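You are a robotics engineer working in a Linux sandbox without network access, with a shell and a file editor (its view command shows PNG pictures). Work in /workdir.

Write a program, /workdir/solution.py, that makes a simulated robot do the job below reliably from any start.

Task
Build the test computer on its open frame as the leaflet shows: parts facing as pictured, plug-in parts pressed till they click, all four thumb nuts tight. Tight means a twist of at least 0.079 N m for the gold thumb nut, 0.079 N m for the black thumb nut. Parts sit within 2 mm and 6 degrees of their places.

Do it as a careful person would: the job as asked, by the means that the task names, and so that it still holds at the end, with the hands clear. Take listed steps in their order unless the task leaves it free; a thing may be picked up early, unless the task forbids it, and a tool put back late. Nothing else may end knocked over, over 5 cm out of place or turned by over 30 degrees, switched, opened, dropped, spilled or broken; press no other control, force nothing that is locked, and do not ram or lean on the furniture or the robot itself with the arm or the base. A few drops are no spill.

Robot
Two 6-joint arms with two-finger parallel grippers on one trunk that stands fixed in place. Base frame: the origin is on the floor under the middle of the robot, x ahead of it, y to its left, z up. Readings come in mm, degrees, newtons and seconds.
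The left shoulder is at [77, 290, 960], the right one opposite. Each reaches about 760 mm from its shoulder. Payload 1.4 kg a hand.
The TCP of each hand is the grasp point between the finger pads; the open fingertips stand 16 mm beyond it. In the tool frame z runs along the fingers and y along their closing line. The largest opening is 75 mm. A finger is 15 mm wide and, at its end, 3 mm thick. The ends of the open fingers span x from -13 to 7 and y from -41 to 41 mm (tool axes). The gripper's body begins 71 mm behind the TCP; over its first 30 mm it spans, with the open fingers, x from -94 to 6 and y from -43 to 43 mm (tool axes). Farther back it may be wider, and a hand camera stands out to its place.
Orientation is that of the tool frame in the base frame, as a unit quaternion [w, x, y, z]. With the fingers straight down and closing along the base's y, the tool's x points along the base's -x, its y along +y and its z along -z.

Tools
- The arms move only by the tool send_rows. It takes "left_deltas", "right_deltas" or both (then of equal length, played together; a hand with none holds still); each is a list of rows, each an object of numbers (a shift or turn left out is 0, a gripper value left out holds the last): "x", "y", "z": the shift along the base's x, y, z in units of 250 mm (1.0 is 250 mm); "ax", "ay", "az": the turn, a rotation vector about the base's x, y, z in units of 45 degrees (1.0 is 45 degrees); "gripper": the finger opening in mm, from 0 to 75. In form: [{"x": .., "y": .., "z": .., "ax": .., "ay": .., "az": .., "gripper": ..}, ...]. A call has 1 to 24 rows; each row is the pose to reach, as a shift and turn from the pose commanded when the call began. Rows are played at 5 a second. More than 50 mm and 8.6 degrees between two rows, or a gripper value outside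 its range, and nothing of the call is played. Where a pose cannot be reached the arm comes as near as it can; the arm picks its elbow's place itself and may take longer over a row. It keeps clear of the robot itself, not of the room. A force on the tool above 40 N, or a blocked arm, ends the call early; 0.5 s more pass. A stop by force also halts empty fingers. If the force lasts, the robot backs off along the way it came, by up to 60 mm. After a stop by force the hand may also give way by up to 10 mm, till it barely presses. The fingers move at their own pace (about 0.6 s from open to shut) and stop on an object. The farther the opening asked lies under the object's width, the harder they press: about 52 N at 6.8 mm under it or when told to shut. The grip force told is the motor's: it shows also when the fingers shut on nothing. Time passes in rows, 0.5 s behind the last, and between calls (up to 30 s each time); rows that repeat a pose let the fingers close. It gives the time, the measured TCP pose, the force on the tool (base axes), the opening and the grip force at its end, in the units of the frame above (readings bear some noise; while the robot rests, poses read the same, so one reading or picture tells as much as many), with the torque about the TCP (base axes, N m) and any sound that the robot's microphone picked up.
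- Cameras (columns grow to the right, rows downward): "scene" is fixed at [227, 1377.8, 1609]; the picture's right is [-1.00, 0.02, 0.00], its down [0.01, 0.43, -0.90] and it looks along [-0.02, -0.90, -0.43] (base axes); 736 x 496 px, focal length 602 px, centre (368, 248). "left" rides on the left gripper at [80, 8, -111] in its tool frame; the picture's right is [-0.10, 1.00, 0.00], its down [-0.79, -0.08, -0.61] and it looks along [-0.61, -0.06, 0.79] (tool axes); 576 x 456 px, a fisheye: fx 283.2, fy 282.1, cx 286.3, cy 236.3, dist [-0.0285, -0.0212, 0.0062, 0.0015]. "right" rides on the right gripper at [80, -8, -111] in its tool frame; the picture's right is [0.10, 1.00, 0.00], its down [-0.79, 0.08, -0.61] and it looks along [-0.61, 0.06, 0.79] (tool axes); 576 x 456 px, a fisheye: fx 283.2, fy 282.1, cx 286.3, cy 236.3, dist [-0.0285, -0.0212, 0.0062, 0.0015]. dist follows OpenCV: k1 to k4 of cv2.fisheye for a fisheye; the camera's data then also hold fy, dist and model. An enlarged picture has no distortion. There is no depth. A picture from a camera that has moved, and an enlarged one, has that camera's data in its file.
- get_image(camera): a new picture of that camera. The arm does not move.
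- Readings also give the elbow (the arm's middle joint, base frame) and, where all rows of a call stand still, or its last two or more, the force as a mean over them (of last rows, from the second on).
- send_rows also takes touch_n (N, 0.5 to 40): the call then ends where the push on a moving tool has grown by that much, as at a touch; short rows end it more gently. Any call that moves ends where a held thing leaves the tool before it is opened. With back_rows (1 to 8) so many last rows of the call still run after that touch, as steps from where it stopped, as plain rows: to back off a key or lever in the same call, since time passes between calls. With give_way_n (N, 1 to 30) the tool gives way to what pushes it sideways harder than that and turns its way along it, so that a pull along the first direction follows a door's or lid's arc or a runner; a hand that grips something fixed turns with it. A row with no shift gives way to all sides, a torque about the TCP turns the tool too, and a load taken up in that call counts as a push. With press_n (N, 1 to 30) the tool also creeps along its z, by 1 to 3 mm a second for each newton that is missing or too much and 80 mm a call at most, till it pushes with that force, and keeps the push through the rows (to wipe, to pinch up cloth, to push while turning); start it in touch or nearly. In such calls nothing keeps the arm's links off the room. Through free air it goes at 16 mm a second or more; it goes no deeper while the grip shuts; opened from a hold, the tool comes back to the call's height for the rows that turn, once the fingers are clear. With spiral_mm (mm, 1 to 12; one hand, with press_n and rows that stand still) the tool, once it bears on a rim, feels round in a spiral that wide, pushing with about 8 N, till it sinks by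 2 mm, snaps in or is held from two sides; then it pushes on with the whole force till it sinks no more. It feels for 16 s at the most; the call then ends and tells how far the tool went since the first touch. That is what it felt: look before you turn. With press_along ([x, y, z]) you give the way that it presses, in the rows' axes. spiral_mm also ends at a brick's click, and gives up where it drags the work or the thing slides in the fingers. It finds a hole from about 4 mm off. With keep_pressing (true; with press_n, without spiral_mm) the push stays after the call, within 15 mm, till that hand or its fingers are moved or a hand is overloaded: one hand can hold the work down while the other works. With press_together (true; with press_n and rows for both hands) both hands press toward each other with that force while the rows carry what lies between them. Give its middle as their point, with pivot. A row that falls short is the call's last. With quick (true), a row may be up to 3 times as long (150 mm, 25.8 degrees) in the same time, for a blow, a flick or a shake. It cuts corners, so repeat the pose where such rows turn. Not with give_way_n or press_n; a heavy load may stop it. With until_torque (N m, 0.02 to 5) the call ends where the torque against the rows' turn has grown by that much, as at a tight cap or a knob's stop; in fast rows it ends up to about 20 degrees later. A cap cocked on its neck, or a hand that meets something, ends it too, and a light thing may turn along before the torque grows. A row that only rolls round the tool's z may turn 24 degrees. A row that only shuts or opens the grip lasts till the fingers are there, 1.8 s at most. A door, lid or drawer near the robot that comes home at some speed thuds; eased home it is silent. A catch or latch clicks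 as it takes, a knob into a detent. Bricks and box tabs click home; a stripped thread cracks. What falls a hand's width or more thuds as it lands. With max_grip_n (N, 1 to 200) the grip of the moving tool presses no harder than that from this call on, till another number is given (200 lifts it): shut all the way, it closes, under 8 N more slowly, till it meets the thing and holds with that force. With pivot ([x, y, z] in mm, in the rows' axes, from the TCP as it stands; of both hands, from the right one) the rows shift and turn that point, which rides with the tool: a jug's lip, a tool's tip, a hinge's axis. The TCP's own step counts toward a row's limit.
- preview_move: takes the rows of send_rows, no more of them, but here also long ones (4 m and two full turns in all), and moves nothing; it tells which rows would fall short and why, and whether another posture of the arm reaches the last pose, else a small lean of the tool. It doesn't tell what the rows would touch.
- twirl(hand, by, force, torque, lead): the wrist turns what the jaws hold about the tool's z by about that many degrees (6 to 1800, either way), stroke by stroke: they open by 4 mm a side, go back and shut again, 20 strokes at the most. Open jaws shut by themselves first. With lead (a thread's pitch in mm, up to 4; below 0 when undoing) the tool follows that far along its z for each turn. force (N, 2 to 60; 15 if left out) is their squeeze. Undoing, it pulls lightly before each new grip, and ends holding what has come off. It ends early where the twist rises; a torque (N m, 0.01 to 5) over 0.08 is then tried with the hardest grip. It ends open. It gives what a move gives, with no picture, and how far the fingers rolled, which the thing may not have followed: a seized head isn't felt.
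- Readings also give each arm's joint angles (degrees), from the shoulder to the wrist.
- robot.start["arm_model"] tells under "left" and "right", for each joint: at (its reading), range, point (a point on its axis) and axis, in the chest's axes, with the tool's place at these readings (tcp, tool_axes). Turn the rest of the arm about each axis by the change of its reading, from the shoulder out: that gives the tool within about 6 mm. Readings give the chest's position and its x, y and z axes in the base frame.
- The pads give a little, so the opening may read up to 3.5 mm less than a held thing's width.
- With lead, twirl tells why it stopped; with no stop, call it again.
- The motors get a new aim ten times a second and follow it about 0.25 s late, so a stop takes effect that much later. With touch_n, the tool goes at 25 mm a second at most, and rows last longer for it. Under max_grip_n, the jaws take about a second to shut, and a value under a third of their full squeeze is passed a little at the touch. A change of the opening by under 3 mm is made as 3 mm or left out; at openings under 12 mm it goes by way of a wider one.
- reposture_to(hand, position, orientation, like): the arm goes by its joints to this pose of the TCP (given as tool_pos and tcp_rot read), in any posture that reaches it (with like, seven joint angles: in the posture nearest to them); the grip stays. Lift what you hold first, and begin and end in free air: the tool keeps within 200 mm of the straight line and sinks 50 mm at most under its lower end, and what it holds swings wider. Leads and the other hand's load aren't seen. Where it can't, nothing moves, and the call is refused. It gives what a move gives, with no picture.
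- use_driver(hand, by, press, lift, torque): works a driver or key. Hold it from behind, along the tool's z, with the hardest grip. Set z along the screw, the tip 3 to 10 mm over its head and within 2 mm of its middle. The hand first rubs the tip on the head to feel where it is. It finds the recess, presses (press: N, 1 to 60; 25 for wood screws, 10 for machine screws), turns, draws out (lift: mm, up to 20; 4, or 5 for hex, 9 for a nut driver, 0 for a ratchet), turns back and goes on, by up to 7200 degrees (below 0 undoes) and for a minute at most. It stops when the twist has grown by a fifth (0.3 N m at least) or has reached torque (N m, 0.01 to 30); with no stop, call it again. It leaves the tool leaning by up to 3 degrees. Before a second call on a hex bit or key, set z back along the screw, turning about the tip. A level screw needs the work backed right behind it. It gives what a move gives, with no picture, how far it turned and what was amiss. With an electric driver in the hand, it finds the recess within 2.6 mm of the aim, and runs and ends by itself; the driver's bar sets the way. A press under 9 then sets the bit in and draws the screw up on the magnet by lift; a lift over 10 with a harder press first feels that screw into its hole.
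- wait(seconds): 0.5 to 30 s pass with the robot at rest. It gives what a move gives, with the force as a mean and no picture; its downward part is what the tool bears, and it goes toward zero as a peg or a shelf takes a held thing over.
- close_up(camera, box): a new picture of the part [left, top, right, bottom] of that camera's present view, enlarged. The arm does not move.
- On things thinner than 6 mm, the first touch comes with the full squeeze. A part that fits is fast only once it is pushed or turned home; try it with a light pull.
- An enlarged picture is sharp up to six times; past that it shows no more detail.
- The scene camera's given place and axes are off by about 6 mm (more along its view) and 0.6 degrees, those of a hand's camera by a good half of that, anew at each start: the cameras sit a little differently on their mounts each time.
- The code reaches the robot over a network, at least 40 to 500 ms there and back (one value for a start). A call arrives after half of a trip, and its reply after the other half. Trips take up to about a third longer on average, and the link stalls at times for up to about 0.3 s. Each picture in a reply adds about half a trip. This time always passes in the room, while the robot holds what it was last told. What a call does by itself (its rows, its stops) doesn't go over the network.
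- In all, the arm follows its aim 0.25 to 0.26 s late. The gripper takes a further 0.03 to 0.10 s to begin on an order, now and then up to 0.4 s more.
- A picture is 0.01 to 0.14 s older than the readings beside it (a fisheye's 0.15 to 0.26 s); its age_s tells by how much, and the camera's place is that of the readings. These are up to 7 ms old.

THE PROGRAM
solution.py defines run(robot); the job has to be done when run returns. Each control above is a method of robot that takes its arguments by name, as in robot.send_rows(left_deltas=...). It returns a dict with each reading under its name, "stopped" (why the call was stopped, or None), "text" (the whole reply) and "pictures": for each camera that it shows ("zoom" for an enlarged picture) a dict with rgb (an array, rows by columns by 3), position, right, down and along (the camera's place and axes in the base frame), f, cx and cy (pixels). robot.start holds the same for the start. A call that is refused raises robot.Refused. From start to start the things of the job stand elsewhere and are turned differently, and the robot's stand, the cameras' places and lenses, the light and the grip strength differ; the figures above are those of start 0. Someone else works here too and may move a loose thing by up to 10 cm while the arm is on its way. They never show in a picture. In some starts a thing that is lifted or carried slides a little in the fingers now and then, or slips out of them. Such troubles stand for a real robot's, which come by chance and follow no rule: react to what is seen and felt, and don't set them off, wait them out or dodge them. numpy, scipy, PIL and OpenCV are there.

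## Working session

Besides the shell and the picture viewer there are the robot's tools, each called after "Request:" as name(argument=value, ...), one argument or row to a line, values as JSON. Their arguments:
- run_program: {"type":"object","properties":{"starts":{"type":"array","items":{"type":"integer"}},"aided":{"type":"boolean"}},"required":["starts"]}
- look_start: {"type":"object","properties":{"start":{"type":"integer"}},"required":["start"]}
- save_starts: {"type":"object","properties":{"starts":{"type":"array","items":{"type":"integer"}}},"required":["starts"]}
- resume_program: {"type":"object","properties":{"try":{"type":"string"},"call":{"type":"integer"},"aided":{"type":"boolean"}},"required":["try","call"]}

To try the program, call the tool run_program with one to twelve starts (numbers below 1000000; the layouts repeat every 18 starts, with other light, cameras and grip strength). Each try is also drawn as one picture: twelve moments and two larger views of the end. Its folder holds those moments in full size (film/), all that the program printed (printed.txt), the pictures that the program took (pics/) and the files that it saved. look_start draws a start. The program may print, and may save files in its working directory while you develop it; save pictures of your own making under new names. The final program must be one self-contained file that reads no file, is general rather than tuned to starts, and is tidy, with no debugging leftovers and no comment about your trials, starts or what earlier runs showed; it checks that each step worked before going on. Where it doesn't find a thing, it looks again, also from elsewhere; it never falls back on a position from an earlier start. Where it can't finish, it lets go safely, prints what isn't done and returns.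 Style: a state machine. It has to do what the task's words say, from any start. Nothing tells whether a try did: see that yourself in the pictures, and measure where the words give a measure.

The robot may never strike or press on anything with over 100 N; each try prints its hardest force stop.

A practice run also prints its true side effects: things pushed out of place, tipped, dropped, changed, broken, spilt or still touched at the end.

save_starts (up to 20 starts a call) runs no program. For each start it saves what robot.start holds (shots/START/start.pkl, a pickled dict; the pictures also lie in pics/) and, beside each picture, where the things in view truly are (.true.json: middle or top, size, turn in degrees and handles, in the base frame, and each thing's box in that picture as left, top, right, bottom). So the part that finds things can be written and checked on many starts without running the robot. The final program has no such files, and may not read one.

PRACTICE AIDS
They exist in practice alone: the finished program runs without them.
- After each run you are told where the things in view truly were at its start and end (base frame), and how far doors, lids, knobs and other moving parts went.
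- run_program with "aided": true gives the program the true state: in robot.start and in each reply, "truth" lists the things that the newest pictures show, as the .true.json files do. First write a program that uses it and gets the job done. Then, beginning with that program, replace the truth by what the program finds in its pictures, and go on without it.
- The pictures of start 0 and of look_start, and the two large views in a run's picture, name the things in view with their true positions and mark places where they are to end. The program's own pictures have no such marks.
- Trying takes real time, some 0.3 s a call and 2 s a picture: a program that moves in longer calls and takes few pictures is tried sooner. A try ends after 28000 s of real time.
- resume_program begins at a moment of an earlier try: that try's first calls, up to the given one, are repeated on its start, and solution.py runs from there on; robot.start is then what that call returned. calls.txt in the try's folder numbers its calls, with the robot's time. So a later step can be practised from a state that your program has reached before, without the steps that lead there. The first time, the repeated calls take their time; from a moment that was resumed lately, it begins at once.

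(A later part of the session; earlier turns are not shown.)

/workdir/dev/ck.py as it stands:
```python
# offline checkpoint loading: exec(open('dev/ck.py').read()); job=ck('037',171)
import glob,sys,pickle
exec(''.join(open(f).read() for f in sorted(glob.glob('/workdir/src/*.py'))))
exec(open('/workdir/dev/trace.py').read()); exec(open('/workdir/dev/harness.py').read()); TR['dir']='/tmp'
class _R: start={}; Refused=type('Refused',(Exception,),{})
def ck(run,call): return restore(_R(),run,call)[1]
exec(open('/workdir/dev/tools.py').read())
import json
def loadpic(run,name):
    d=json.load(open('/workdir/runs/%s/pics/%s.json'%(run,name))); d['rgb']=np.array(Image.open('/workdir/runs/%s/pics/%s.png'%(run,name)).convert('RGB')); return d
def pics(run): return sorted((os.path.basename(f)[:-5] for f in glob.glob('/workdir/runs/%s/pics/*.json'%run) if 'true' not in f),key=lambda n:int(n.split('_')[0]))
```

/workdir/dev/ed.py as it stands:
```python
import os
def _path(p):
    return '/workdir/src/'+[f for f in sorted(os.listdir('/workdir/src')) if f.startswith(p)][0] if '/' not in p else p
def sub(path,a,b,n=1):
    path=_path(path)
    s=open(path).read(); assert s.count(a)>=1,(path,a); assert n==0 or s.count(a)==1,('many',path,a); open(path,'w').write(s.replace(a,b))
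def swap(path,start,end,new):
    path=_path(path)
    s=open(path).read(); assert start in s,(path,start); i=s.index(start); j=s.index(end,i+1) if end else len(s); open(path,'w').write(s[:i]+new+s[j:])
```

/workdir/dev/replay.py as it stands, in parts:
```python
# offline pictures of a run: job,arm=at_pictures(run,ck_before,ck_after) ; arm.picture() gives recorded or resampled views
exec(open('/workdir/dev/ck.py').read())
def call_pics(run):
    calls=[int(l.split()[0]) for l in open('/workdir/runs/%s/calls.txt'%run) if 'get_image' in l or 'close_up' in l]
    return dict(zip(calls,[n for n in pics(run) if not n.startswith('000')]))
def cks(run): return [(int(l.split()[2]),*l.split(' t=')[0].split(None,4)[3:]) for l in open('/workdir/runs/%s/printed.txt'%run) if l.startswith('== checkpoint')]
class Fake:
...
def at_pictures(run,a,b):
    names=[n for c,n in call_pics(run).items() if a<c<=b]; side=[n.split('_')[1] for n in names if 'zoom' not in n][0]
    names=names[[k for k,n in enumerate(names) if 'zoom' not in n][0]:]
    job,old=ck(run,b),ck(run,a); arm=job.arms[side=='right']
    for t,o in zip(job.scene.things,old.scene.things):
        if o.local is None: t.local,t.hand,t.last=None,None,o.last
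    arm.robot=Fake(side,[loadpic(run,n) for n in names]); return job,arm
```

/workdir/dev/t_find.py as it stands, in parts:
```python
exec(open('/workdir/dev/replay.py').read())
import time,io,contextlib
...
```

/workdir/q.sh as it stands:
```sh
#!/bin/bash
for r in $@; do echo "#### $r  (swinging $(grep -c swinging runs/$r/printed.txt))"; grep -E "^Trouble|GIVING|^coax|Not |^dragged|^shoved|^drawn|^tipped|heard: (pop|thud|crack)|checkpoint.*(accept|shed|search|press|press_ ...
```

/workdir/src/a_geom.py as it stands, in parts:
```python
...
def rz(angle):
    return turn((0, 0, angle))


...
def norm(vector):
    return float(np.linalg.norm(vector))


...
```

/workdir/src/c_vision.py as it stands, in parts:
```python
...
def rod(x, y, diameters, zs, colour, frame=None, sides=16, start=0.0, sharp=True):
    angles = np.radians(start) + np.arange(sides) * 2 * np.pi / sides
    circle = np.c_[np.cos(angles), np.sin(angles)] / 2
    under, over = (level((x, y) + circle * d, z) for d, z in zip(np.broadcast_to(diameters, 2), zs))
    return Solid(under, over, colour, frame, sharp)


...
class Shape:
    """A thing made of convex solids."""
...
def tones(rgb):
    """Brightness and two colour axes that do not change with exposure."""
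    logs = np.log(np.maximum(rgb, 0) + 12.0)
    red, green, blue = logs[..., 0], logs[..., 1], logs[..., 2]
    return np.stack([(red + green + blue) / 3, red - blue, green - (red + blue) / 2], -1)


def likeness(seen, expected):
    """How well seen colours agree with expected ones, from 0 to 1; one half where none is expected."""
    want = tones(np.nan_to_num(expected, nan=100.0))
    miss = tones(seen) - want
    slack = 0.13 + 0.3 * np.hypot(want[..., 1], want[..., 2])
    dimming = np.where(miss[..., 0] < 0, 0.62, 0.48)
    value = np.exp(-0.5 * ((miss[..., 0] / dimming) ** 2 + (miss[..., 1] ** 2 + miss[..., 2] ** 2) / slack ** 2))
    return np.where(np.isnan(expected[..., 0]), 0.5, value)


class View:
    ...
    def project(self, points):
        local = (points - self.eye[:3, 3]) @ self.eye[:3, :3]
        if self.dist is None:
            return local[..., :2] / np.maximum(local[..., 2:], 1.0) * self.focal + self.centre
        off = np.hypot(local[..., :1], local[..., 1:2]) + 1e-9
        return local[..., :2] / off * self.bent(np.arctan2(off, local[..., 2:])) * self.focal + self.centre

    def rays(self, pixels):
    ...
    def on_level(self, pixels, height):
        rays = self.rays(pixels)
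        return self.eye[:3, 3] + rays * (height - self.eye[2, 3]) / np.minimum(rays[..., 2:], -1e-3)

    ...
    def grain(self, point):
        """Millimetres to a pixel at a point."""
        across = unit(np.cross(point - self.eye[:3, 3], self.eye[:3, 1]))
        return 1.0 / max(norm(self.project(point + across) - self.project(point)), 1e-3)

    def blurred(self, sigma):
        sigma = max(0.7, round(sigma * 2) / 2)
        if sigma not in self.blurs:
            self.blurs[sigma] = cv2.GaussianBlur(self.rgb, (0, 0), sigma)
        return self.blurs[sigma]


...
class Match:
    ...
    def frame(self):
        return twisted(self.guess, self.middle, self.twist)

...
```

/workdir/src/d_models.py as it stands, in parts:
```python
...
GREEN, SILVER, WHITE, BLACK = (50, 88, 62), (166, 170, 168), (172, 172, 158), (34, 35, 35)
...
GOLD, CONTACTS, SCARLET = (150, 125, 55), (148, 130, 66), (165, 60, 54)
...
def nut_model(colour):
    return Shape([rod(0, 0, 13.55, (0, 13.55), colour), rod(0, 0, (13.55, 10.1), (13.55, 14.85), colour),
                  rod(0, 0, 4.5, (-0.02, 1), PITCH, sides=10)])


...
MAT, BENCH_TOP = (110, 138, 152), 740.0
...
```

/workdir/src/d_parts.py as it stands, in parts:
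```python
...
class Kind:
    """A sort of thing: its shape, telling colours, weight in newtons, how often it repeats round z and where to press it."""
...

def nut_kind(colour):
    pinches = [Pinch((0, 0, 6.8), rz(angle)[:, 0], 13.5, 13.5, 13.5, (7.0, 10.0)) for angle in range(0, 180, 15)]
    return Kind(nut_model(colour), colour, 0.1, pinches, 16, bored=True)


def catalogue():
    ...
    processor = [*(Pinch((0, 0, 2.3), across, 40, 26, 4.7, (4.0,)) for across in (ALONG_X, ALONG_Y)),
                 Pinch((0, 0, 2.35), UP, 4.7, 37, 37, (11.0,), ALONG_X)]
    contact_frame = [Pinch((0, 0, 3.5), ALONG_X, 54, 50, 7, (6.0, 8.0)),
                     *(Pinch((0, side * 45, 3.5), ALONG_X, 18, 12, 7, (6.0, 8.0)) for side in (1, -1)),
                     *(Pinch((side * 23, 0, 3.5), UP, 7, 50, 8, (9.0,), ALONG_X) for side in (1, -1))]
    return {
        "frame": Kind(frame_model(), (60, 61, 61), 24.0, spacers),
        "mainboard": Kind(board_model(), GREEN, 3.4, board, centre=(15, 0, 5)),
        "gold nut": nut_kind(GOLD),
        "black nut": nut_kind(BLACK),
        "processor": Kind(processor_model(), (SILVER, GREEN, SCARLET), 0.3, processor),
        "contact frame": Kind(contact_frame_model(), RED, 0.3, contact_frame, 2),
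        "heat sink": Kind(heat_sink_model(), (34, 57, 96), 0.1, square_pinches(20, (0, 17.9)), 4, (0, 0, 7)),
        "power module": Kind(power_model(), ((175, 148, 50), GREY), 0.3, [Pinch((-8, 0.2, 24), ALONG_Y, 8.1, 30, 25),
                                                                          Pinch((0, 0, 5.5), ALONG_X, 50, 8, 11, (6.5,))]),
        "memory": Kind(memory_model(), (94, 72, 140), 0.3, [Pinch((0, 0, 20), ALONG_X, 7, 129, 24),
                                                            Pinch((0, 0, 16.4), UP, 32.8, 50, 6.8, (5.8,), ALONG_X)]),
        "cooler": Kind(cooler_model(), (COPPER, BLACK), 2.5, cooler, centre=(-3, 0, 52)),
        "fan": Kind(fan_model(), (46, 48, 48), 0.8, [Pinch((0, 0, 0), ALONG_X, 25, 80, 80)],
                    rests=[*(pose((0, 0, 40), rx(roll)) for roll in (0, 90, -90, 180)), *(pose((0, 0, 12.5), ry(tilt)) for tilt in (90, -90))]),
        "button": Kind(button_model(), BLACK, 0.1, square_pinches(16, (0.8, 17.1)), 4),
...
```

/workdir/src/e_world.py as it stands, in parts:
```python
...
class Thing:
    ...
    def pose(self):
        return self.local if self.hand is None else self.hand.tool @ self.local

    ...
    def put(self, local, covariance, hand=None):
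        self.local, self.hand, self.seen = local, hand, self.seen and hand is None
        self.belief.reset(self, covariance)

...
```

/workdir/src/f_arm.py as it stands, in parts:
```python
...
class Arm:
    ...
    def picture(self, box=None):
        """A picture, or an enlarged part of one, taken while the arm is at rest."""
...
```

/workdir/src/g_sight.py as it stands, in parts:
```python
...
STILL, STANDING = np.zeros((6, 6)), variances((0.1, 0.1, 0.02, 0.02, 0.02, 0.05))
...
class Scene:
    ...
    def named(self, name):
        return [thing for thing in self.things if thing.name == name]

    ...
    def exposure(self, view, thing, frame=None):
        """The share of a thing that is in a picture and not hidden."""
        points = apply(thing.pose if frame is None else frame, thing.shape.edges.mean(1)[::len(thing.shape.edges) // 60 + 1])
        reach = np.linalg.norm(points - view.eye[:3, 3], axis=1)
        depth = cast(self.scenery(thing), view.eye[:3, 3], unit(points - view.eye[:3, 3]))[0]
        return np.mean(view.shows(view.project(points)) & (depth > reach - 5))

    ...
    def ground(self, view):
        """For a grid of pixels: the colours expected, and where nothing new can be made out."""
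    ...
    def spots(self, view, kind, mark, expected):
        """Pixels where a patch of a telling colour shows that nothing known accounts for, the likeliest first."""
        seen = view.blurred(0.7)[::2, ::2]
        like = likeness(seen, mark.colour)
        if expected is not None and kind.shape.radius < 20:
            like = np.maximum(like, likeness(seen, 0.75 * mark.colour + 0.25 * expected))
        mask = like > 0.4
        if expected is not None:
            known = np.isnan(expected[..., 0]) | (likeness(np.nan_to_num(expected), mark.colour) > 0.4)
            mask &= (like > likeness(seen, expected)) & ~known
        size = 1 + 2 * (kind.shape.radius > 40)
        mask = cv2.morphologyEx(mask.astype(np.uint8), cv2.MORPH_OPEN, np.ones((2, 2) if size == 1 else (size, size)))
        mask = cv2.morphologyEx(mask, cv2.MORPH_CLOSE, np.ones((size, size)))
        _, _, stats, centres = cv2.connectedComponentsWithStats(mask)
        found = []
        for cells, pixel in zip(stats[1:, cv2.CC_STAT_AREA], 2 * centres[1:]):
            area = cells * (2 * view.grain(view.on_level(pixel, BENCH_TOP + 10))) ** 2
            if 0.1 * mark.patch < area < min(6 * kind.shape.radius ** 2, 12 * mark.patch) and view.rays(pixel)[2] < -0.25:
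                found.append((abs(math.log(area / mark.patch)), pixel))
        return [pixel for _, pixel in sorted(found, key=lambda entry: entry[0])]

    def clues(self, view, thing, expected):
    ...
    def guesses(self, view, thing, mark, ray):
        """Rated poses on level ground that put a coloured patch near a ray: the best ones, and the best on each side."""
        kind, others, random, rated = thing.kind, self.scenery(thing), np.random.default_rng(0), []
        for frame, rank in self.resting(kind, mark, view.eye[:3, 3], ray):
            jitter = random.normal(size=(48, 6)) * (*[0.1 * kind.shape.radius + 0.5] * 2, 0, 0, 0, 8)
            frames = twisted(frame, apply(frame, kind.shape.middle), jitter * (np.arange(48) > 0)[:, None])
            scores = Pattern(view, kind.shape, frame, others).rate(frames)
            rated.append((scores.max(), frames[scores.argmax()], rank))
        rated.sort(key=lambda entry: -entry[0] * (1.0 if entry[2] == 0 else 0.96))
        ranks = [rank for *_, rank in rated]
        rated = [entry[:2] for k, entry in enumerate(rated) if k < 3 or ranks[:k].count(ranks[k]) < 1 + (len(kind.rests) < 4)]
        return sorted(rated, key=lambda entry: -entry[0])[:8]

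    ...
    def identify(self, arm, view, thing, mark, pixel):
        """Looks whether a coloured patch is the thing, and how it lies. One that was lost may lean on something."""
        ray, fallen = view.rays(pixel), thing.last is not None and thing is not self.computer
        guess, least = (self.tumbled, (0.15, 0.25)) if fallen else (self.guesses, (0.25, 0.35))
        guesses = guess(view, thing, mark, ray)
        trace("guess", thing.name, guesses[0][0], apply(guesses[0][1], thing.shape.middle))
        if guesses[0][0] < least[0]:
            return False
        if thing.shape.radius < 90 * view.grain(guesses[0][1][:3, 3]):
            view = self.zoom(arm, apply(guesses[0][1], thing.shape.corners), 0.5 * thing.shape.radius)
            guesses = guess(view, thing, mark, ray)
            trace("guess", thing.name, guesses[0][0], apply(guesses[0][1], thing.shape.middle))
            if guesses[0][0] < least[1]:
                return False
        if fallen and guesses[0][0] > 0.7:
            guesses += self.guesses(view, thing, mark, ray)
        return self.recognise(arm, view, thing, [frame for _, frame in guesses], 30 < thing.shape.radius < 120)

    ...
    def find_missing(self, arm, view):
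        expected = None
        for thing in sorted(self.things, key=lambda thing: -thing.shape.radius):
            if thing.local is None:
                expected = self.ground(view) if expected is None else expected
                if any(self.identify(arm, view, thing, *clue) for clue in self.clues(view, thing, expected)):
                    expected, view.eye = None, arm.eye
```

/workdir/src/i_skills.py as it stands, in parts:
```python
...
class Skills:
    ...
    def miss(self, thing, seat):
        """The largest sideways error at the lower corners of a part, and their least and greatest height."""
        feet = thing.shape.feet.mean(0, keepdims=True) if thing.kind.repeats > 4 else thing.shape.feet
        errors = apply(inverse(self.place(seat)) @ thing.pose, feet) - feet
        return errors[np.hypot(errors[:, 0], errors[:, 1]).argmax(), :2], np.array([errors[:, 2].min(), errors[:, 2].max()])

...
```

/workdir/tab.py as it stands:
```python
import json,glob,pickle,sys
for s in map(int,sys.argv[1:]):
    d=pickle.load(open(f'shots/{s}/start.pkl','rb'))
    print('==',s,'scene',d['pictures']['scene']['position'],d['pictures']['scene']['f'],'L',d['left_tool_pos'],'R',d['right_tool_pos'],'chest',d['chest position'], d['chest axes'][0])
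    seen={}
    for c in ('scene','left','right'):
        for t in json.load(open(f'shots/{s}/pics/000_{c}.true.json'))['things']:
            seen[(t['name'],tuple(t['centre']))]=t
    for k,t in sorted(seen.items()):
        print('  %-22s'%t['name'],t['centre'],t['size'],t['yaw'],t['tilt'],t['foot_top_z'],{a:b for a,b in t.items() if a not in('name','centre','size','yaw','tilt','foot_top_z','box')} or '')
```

```bash
cd /workdir; cat > dev/t_small.py <<'E'
# how well small loose things are spotted in recorded wide pictures
exec(open('/workdir/dev/replay.py').read())
import sys
exec(sys.argv[1])
res={}
for run in sys.argv[2:]:
    P=call_pics(run); C=cks(run)
    k0=[k for k,(c,*st) in enumerate(C) if st[0] in('pick','draw')][0]; c0=C[k0][0]
    job=ck(run,c0); S=job.scene
    if run=='065_start56':
        t=[t for t in S.named('black nut') if t.local is None][0]; t.put(pose((765,214,740)),STILL)
    for c,n in P.items():
        if c>c0 or 'zoom' in n or c<12: continue
        arm=job.arms['right' in n]; arm.robot=Fake(arm.side,[loadpic(run,n)]); arm.opening=75.
        other=job.arms['right' not in n]; other.posture.q=other.resting
        view=S.picture(arm)
        for t in S.things:
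            if t.name in('black nut','button','gold nut','heat sink') and t.local is not None and S.exposure(view,t)>0.8 and view.grain(t.middle)<2.2:
                mid,loc=t.middle,t.local; px=view.project(mid[None])[0]; t.local=None
                sp=S.spots(view,t.kind,t.kind.marks[0],S.ground(view))
                r=[k for k,p in enumerate(sp) if norm(p-px)*view.grain(mid)<16]
                g=S.guesses(view,t,t.kind.marks[0],view.rays(sp[r[0]]))[0][0] if r else 0
                res.setdefault(t.name,[]).append((r[0] if r else 99,g,view.grain(mid))); t.local=loc
for n,v in res.items():
    v=np.array(v)
    for lo,hi in((0,1.2),(1.2,2.2)):
        w=v[(v[:,2]>lo)&(v[:,2]<=hi)]
        if len(w): print(n,lo,hi,'n',len(w),'spotted %.2f top4 %.2f top1 %.2f guess ok %.2f median guess %.2f'%((w[:,0]<99).mean(),(w[:,0]<4).mean(),(w[:,0]<1).mean(),((w[:,0]<4)&(w[:,1]>0.25)).mean(),np.median(w[w[:,0]<99,1])))
E
export OMP_NUM_THREADS=1; time python3 dev/t_small.py pass 065_start56 065_start44 065_start39 065_start81 065_start47 065_start87 2>&1 | grep -v "^guess\|^swing"
```

```text
heat sink 0 1.2 n 2 spotted 1.00 top4 1.00 top1 1.00 guess ok 1.00 median guess 0.70
heat sink 1.2 2.2 n 66 spotted 1.00 top4 1.00 top1 0.97 guess ok 1.00 median guess 0.71
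gold nut 0 1.2 n 10 spotted 1.00 top4 1.00 top1 0.80 guess ok 1.00 median guess 0.42
gold nut 1.2 2.2 n 92 spotted 1.00 top4 1.00 top1 0.97 guess ok 0.96 median guess 0.37
button 0 1.2 n 6 spotted 1.00 top4 1.00 top1 0.33 guess ok 1.00 median guess 0.49
button 1.2 2.2 n 46 spotted 0.96 top4 0.89 top1 0.43 guess ok 0.80 median guess 0.39
black nut 0 1.2 n 7 spotted 1.00 top4 1.00 top1 0.29 guess ok 1.00 median guess 0.39
black nut 1.2 2.2 n 98 spotted 1.00 top4 0.67 top1 0.19 guess ok 0.47 median guess 0.27
real	0m43.121s
user	0m42.376s
sys	0m0.728s
```

```bash
cd /workdir; python3 - <<'E'
exec(open('/workdir/dev/ed.py').read())
sub('c_vision','''    miss = tones(seen) - want
    slack = 0.13 + 0.3 * np.hypot(want[..., 1], want[..., 2])
''','''    miss = tones(seen) - want
    darkness = np.maximum(5.5 * np.exp(-miss[..., 0] - want[..., 0]) - 0.12, 0.0)
    slack = 0.13 + 0.3 * np.hypot(want[..., 1], want[..., 2]) + darkness
''')
sub('g_sight','''                found.append((abs(math.log(area / mark.patch)), pixel))
        return [pixel for _, pixel in sorted(found, key=lambda entry: entry[0])]
''','''                crowded = 0.0 if expected is None or kind.shape.radius > 20 else 1.0 - self.plainness(view, pixel, expected)
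                found.append((abs(math.log(area / mark.patch)) + 5.0 * crowded, pixel))
        return [pixel for _, pixel in sorted(found, key=lambda entry: entry[0])]

    @staticmethod
    def plainness(view, pixel, expected):
        """How well the surroundings of a small thing at a pixel look as they should."""
        ring = np.array([rz(angle)[:2, 0] for angle in range(0, 360, 15)]) * 19.0 / view.grain(view.on_level(pixel, BENCH_TOP + 10))
        x, y = np.clip((pixel + ring) / 2, 0, np.array(expected.shape[1::-1]) - 1).astype(int).T
        return likeness(view.blurred(0.7)[2 * y, 2 * x], expected[y, x]).mean()
''')
E
export OMP_NUM_THREADS=1; R="065_start56 065_start44 065_start39 065_start81 065_start47 065_start87"; python3 dev/t_small.py pass $R 2>&1 | grep -v "^guess\|^swing" &
python3 dev/t_small.py "
def nut_model(colour):
    side,top=((26,28,29),(47,49,49)) if colour==BLACK else (colour,colour)
    return Shape([rod(0, 0, 13.55, (0, 13.55), side), rod(0, 0, (13.55, 10.1), (13.55, 14.85), top), rod(0, 0, 4.5, (-0.02, 1), PITCH, sides=10)])
" $R 2>&1 | grep -v "^guess\|^swing" > /tmp/o2; wait; echo; cat /tmp/o2
```

```text
heat sink 0 1.2 n 2 spotted 1.00 top4 1.00 top1 1.00 guess ok 1.00 median guess 0.70
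heat sink 1.2 2.2 n 66 spotted 1.00 top4 1.00 top1 1.00 guess ok 1.00 median guess 0.71
gold nut 0 1.2 n 10 spotted 1.00 top4 1.00 top1 1.00 guess ok 1.00 median guess 0.42
gold nut 1.2 2.2 n 92 spotted 1.00 top4 1.00 top1 1.00 guess ok 0.96 median guess 0.37
button 0 1.2 n 6 spotted 1.00 top4 1.00 top1 1.00 guess ok 1.00 median guess 0.49
button 1.2 2.2 n 46 spotted 0.96 top4 0.93 top1 0.85 guess ok 0.87 median guess 0.41
black nut 0 1.2 n 7 spotted 1.00 top4 1.00 top1 1.00 guess ok 1.00 median guess 0.39
black nut 1.2 2.2 n 98 spotted 1.00 top4 0.88 top1 0.77 guess ok 0.58 median guess 0.29

heat sink 0 1.2 n 2 spotted 1.00 top4 1.00 top1 1.00 guess ok 1.00 median guess 0.70
heat sink 1.2 2.2 n 66 spotted 1.00 top4 1.00 top1 1.00 guess ok 1.00 median guess 0.71
gold nut 0 1.2 n 10 spotted 1.00 top4 1.00 top1 1.00 guess ok 1.00 median guess 0.42
gold nut 1.2 2.2 n 92 spotted 1.00 top4 1.00 top1 1.00 guess ok 0.96 median guess 0.37
button 0 1.2 n 6 spotted 1.00 top4 1.00 top1 1.00 guess ok 1.00 median guess 0.49
button 1.2 2.2 n 46 spotted 0.96 top4 0.93 top1 0.85 guess ok 0.87 median guess 0.41
black nut 0 1.2 n 7 spotted 1.00 top4 1.00 top1 1.00 guess ok 1.00 median guess 0.48
black nut 1.2 2.2 n 98 spotted 1.00 top4 0.88 top1 0.77 guess ok 0.73 median guess 0.36
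```

```bash
cd /workdir; python3 - <<'E'
exec(open('/workdir/dev/ed.py').read())
sub('d_models','''def nut_model(colour):
    return Shape([rod(0, 0, 13.55, (0, 13.55), colour), rod(0, 0, (13.55, 10.1), (13.55, 14.85), colour),
''','''def nut_model(knurl, top):
    return Shape([rod(0, 0, 13.55, (0, 13.55), knurl), rod(0, 0, (13.55, 10.1), (13.55, 14.85), top),
''')
sub('d_parts','def nut_kind(colour):','def nut_kind(colour, knurl, top):')
sub('d_parts','Kind(nut_model(colour), colour,','Kind(nut_model(knurl, top), colour,')
sub('d_parts','nut_kind(GOLD)','nut_kind(GOLD, GOLD, GOLD)')
sub('d_parts','nut_kind(BLACK)','nut_kind(BLACK, (27, 29, 30), (46, 48, 48))')
sub('g_sight','(*[0.1 * kind.shape.radius + 0.5] * 2, 0, 0, 0, 8)','(*[0.1 * kind.shape.radius + max(0.5, view.grain(frame[:3, 3]))] * 2, 0, 0, 0, 8)')
sub('g_sight','else (self.guesses, (0.25, 0.35))','else (self.guesses, (0.2, 0.3) if thing.shape.radius < 20 else (0.25, 0.35))')
E
cat > dev/t_iden.py <<'E'
# replays the finding of missing things over the search steps of runs
import sys,os
src=sys.argv[1]
exec(open('/workdir/dev/replay.py').read().replace("exec(open('/workdir/dev/ck.py').read())","exec(open('/workdir/dev/ck.py').read().replace('/workdir/src/','/workdir/%s/'))"%src))
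for run in sys.argv[2:]:
    C=cks(run); print('##',run)
    for (a,*st),(b,*_) in zip(C,C[1:]):
        if st[0]!='search' or a>800: continue
        try: job,arm=at_pictures(run,a,b)
        except Exception as e: continue
        S=job.scene
        for t in S.things:
            if t.local is None and t.shape.radius>20: t.put(pose((0,0,0)),STILL)
        S.find_missing(arm,S.picture(arm))
E
export OMP_NUM_THREADS=1; R="065_start56 065_start44 065_start81 065_start47"; (python3 dev/t_iden.py old/ctx28 $R 2>&1 | grep "iden\|##\|Error" | cut -c5-52,90-130 > /tmp/o1) & python3 dev/t_iden.py src $R 2>&1 | grep "iden\|##\|Error" | cut -c5-52,90-130 > /tmp/o2; wait; echo OLD; grep -v "q0.[0-3]" /tmp/o1; echo NEW; grep -v "q0.[0-3]" /tmp/o2; wc -l /tmp/o1 /tmp/o2
```

```text
OLD
65_start56
iden black nut     BAD q0.45 s0.29 c0.72 n76 su4@[ 503.8 -409.8  750.2]
iden black nut     BAD q0.65 s0.58 c0.74 n129 su @[567.3 400.1 746.8]
iden black nut     BAD q0.57 s0.53 c0.62 n54 su323.2] @[ 605.  -361.4  753.4]
65_start44
iden black nut     BAD q0.41 s0.50 c0.34 n26 su2@[ 535.7 -262.6  741.4]
iden black nut     ok  q0.59 s0.81 c0.43 n123 su @[735.1  41.9 738.4]
65_start81
65_start47
iden black nut     ok  q0.68 s0.67 c0.68 n162 su @[ 298.6 -327.2  743.1]
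NEW
65_start56
iden black nut     BAD q0.43 s0.25 c0.75 n98 su2@[ 587.6 -280.   743.1]
iden black nut     ok  q0.69 s0.81 c0.58 n148 su @[770.7 213.7 738.5]
iden black nut     BAD q0.51 s0.64 c0.41 n37 su3@[ 607.1 -367.   749.3]
iden black nut     ok  q0.68 s0.73 c0.62 n312 su @[766.6 214.5 735.9]
65_start44
iden black nut     ok  q0.72 s0.83 c0.62 n142 su @[734.6  42.3 738.9]
65_start81
65_start47
iden black nut     ok  q0.69 s0.66 c0.72 n182 su @[ 298.6 -327.3  742.3]
  28 /tmp/o1
  77 /tmp/o2
 105 total
```

```bash
cd /workdir; python3 tab.py 11 | grep -i "nut"; diff <(cat old/ctx28/*.py) <(cat src/*.py); grep -c . /tmp/o2; grep "q0.[45]" /tmp/o2; export OMP_NUM_THREADS=1; python3 dev/t_small.py pass 065_start56 065_start44 065_start39 065_start81 065_start47 065_start87 2>&1 | grep -v "^guess\|^swing"
```

```text
  black thumb nut        [311.0, -330.0, 747.0] [14.0, 14.0, 15.0] -87.0 0 [740.0, 755.0] 
  black thumb nut        [340.0, 386.0, 747.0] [14.0, 14.0, 15.0] 62.0 0 [740.0, 755.0] 
  gold thumb nut         [314.0, -58.0, 747.0] [14.0, 14.0, 15.0] 26.0 0 [740.0, 755.0] 
  gold thumb nut         [357.0, -50.0, 747.0] [14.0, 14.0, 15.0] 14.0 0 [740.0, 755.0] 
405c405,406
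<     slack = 0.13 + 0.3 * np.hypot(want[..., 1], want[..., 2])
---
>     darkness = np.maximum(5.5 * np.exp(-miss[..., 0] - want[..., 0]) - 0.12, 0.0)
>     slack = 0.13 + 0.3 * np.hypot(want[..., 1], want[..., 2]) + darkness
885,886c886,887
< def nut_model(colour):
<     return Shape([rod(0, 0, 13.55, (0, 13.55), colour), rod(0, 0, (13.55, 10.1), (13.55, 14.85), colour),
---
> def nut_model(knurl, top):
>     return Shape([rod(0, 0, 13.55, (0, 13.55), knurl), rod(0, 0, (13.55, 10.1), (13.55, 14.85), top),
1074c1075
< def nut_kind(colour):
---
> def nut_kind(colour, knurl, top):
1076c1077
<     return Kind(nut_model(colour), colour, 0.1, pinches, 16, bored=True)
---
>     return Kind(nut_model(knurl, top), colour, 0.1, pinches, 16, bored=True)
1095,1096c1096,1097
<         "gold nut": nut_kind(GOLD),
<         "black nut": nut_kind(BLACK),
---
>         "gold nut": nut_kind(GOLD, GOLD, GOLD),
>         "black nut": nut_kind(BLACK, (27, 29, 30), (46, 48, 48)),
1404a1406,1409
>         self.restate()
> 
>     def restate(self):
>         """Names the commanded pose outright, since rows only ever add to it."""
1542c1547,1551
<         self.note(self.robot.send_rows(**{self.side + "_deltas": [{"gripper": float(np.clip(opening, 0, 75))}] * 2}))
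---
>         for _ in range(3):
>             self.note(self.robot.send_rows(**{self.side + "_deltas": [{"gripper": float(np.clip(opening, 0, 75))}] * 2}))
>             if not self.reply["stopped"]:
>                 return
>             self.relax()
1809c1818,1819
<                 found.append((abs(math.log(area / mark.patch)), pixel))
---
>                 crowded = 0.0 if expected is None or kind.shape.radius > 20 else 1.0 - self.plainness(view, pixel, expected)
>                 found.append((abs(math.log(area / mark.patch)) + 5.0 * crowded, pixel))
1811a1822,1828
>     @staticmethod
>     def plainness(view, pixel, expected):
>         """How well the surroundings of a small thing at a pixel look as they should."""
>         ring = np.array([rz(angle)[:2, 0] for angle in range(0, 360, 15)]) * 19.0 / view.grain(view.on_level(pixel, BENCH_TOP + 10))
>         x, y = np.clip((pixel + ring) / 2, 0, np.array(expected.shape[1::-1]) - 1).astype(int).T
>         return likeness(view.blurred(0.7)[2 * y, 2 * x], expected[y, x]).mean()
> 
1841c1858
<             jitter = random.normal(size=(48, 6)) * (*[0.1 * kind.shape.radius + 0.5] * 2, 0, 0, 0, 8)
---
>             jitter = random.normal(size=(48, 6)) * (*[0.1 * kind.shape.radius + max(0.5, view.grain(frame[:3, 3]))] * 2, 0, 0, 0, 8)
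1894c1911
<         guess, least = (self.tumbled, (0.15, 0.25)) if fallen else (self.guesses, (0.25, 0.35))
---
>         guess, least = (self.tumbled, (0.15, 0.25)) if fallen else (self.guesses, (0.2, 0.3) if thing.shape.radius < 20 else (0.25, 0.35))
2333c2350,2351
<         count = 400
---
>         """Poses for handing a thing over, far enough in from the bench's edge for it to land there if it slips."""
>         count, x = 400, np.clip(apply(self.scene.bench.pose, (BENCH_X[0] + 105, 0, 0))[0], 370, 470)
2337c2355
<         middles = random.uniform((370, -50, 935), (470, 50, 965), (count, 3))
---
>         middles = random.uniform((x, -50, 935), (x + 70, 50, 965), (count, 3))
3874a3893,3894
>             with contextlib.suppress(self.robot.Refused):
>                 arm.restate()
77
iden black nut     BAD q0.43 s0.25 c0.75 n98 su2@[ 587.6 -280.   743.1]
iden black nut     BAD q0.51 s0.64 c0.41 n37 su3@[ 607.1 -367.   749.3]
heat sink 0 1.2 n 2 spotted 1.00 top4 1.00 top1 1.00 guess ok 1.00 median guess 0.71
heat sink 1.2 2.2 n 66 spotted 1.00 top4 1.00 top1 1.00 guess ok 1.00 median guess 0.71
gold nut 0 1.2 n 10 spotted 1.00 top4 1.00 top1 1.00 guess ok 1.00 median guess 0.42
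gold nut 1.2 2.2 n 92 spotted 1.00 top4 1.00 top1 1.00 guess ok 1.00 median guess 0.38
button 0 1.2 n 6 spotted 1.00 top4 1.00 top1 1.00 guess ok 1.00 median guess 0.50
button 1.2 2.2 n 46 spotted 0.96 top4 0.93 top1 0.85 guess ok 0.93 median guess 0.42
black nut 0 1.2 n 7 spotted 1.00 top4 1.00 top1 1.00 guess ok 1.00 median guess 0.49
black nut 1.2 2.2 n 98 spotted 1.00 top4 0.88 top1 0.77 guess ok 0.77 median guess 0.37
```

```bash
cd /workdir; for r in 065_start81 065_start47 065_start43 065_start50; do ./q.sh $r | cut -c1-190 | uniq | grep -v "drawn\|dragged"; done
```

```text
#### 065_start81  (swinging 12)
173 accept mainboard t=330; 
  Trouble in 'tighten': the fingers have slipped off the gold nut
252 accept gold nut t=534; 304 accept gold nut t=684; 325 accept processor t=729; 
  Trouble in 'check': the contact frame does not sit right
368 accept contact frame t=814; 396 press heat sink t=876; 411 accept heat sink t=906; 
  Trouble in 'tighten': the fingers have slipped off the black nut
483 accept black nut t=1098; 548 accept black nut t=1292; 599 accept power module t=1409; 660 press memory t=1553; 677 accept memory t=1589; 710 press memory t=1677; 728 accept memory t=1719
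  Trouble in 'pick': the left arm was stopped: stopped in row 16 (left hand): the arm was blocked
781 press cooler t=1870; 795 accept cooler t=1904; 
  coax fan drag right -29.57 20.0 [ 30.11 -16.33   0.  ] [ 735.  -290.   754.7]
  coax fan drag right -25.87 20.0 [ 15.58 -20.49   0.  ] [ 745.   -310.    754.62]
  coax fan shove right -5.01 0.0 [  4.1  -27.58   0.  ] [ 745.  -330.   754.7]
  shoved [  4.1  -27.58   0.  ] [  2.73 -35.14  -3.55] [ 0.9  0.8 -1.1]
  coax fan drag right -36.47 20.0 [ -5.7  -50.85   0.  ] [ 735.   -380.    754.69]
  coax fan drag right -44.56 20.0 [-53.35 -36.73   0.  ] [ 685.   -415.    753.93]
(1 searches) 
  coax fan drag right -43.87 20.0 [-49.86 -34.59   0.  ] [ 690.   -410.    752.76]
(1 searches) 
  coax fan drag right -44.37 20.0 [-51.6  -36.62   0.  ] [ 690.  -410.   753.7]
  coax fan drag right -53.97 0.0 [-126.44    3.66    0.  ] [ 575.   -415.    753.25]
  coax fan drag right -62.6 54.0 [-125.85   -2.81    0.  ] [ 450.   -415.    753.02]
  coax fan tip_up right 8.54 0.0 None [ 450.59 -354.53  744.  ]
  tipped [ 1.02 -5.75 -0.54] [ 1.2 -0.9  6.1]
967 press fan t=2391; 981 accept fan t=2422; 1011 accept button t=2490; 
  Trouble in 'check': the drive does not sit right
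1088 accept drive t=2690; 1157 press card t=2871; 1174 accept card t=2915; 
  END calls 1176 t 2923.9 real 4336 cpu 345

#### 065_start47  (swinging 15)
(2 searches) 
165 accept mainboard t=275; 218 accept gold nut t=424; 271 accept gold nut t=582; 296 accept processor t=635; 335 accept contact frame t=716; 
  coax heat sink drag right -41.56 0.0 [-50.68  53.09   0.  ] [585.04 -74.98 740.  ]
375 accept heat sink t=795; 424 accept black nut t=938; 477 accept black nut t=1091; 509 accept power module t=1158; 542 accept memory t=1231; 573 press memory t=1294; 591 accept memory t=13
  Trouble in 'pick': the fingers do not get round the cooler
653 press cooler t=1475; 
     #668 send_rows ['heard: pop'] None []
672 press cooler t=1513; 689 press cooler t=1544; 708 press cooler t=1573; 725 press cooler t=1602; 743 press cooler t=1630; 760 accept cooler t=1658; 788 press fan t=1724; 804 accept fan t=
  END calls 942 t 2068.1 real 3420 cpu 213

#### 065_start43  (swinging 10)
207 accept mainboard t=430; 258 accept gold nut t=589; 308 accept gold nut t=745; 329 accept processor t=792; 350 accept contact frame t=836; 376 accept heat sink t=895; 426 accept black nut
  Trouble in 'deliver': the left arm was stopped: stopped in row 11 (left hand): the force on the tool passed its limit at 40 N (the readings are from after the stop)
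  573 shed memory t=1446
(1 searches) 636 accept memory t=1608; 689 press memory t=1753; 704 accept memory t=1789; 
  Trouble in 'pick': the fingers do not get round the cooler
  !!!! GIVING UP cooler
898 accept button t=2268; 930 refit drive t=2365; 948 accept drive t=2404; 1027 press card t=2624; 1044 accept card t=2660; 
  END calls 1045 t 2666.0 real 4114 cpu 319

#### 065_start50  (swinging 37)
233 accept mainboard t=507; 281 accept gold nut t=654; 336 accept gold nut t=825; 360 accept processor t=876; 
  Trouble in 'check': the contact frame does not sit right
412 accept contact frame t=980; 441 accept heat sink t=1043; 492 accept black nut t=1189; 545 accept black nut t=1350; 577 refit power module t=1438; 597 accept power module t=1486; 634 pres
  coax cooler shove right 20.95 0.0 [-13.04  73.97   0.  ] [683.27  71.77 796.85]
  shoved [-13.04  73.97   0.  ] [-9.82 79.15 11.03] [-1.7 -1.   0.6]
757 accept cooler t=1881; 785 press fan t=1962; 801 accept fan t=1999; 869 accept button t=2168; 899 press drive t=2256; 916 accept drive t=2298; 999 press card t=2525; 1019 accept card t=25
  END calls 1020 t 2579.6 real 4035 cpu 271
```

```bash
cd /workdir && ls && wc -l src/*.py && cat sims.sh
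```

```text
dev
dump.py
lib.py
m.py
mk.py
old
p.sh
pics
q.sh
runs
shots
sims.sh
solution.py
src
start0
tab.py
   149 src/a_geom.py
    85 src/b_kin.py
   545 src/c_vision.py
   218 src/d_models.py
   115 src/d_parts.py
   182 src/e_world.py
   268 src/f_arm.py
   472 src/g_sight.py
   554 src/h_plan.py
   261 src/h_slide.py
   788 src/i_skills.py
   291 src/j_job.py
  3928 total
#!/bin/bash
# shows only the unusual lines of the plan tests
for s in $@; do python3 - $s <<'PY'
import sys,re
L=open('/tmp/sim%s.txt'%sys.argv[1]).read().split('\n'); print(L[0])
out=[]
for l in L[1:]:
    m=re.match(r'\s*([a-z ]+)\((\d+)\)',l)
    if l.strip() and (not m or int(m.group(2))>=8 or 'NOPROD' in l or m.group(1) in('cooler','fan')): out.append(l.strip())
print('   '+'\n   '.join(out).replace('\n   drag',' | drag'))
PY
done
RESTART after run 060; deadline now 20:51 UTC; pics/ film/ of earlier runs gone
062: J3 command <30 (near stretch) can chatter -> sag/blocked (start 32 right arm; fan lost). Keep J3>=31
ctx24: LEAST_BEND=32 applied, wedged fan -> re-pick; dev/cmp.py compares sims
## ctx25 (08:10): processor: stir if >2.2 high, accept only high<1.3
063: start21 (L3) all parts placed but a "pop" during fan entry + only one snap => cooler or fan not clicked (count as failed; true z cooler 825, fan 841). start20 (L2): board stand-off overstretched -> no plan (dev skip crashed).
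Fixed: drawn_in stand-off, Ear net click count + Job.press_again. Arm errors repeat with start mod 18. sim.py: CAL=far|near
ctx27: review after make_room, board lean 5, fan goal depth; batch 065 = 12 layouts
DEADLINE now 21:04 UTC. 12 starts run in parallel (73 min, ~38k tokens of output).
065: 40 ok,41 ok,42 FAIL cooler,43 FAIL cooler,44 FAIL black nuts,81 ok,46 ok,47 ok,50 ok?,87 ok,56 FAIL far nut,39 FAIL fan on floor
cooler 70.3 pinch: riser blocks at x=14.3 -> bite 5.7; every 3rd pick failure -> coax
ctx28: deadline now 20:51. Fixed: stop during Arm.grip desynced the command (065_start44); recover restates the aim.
```

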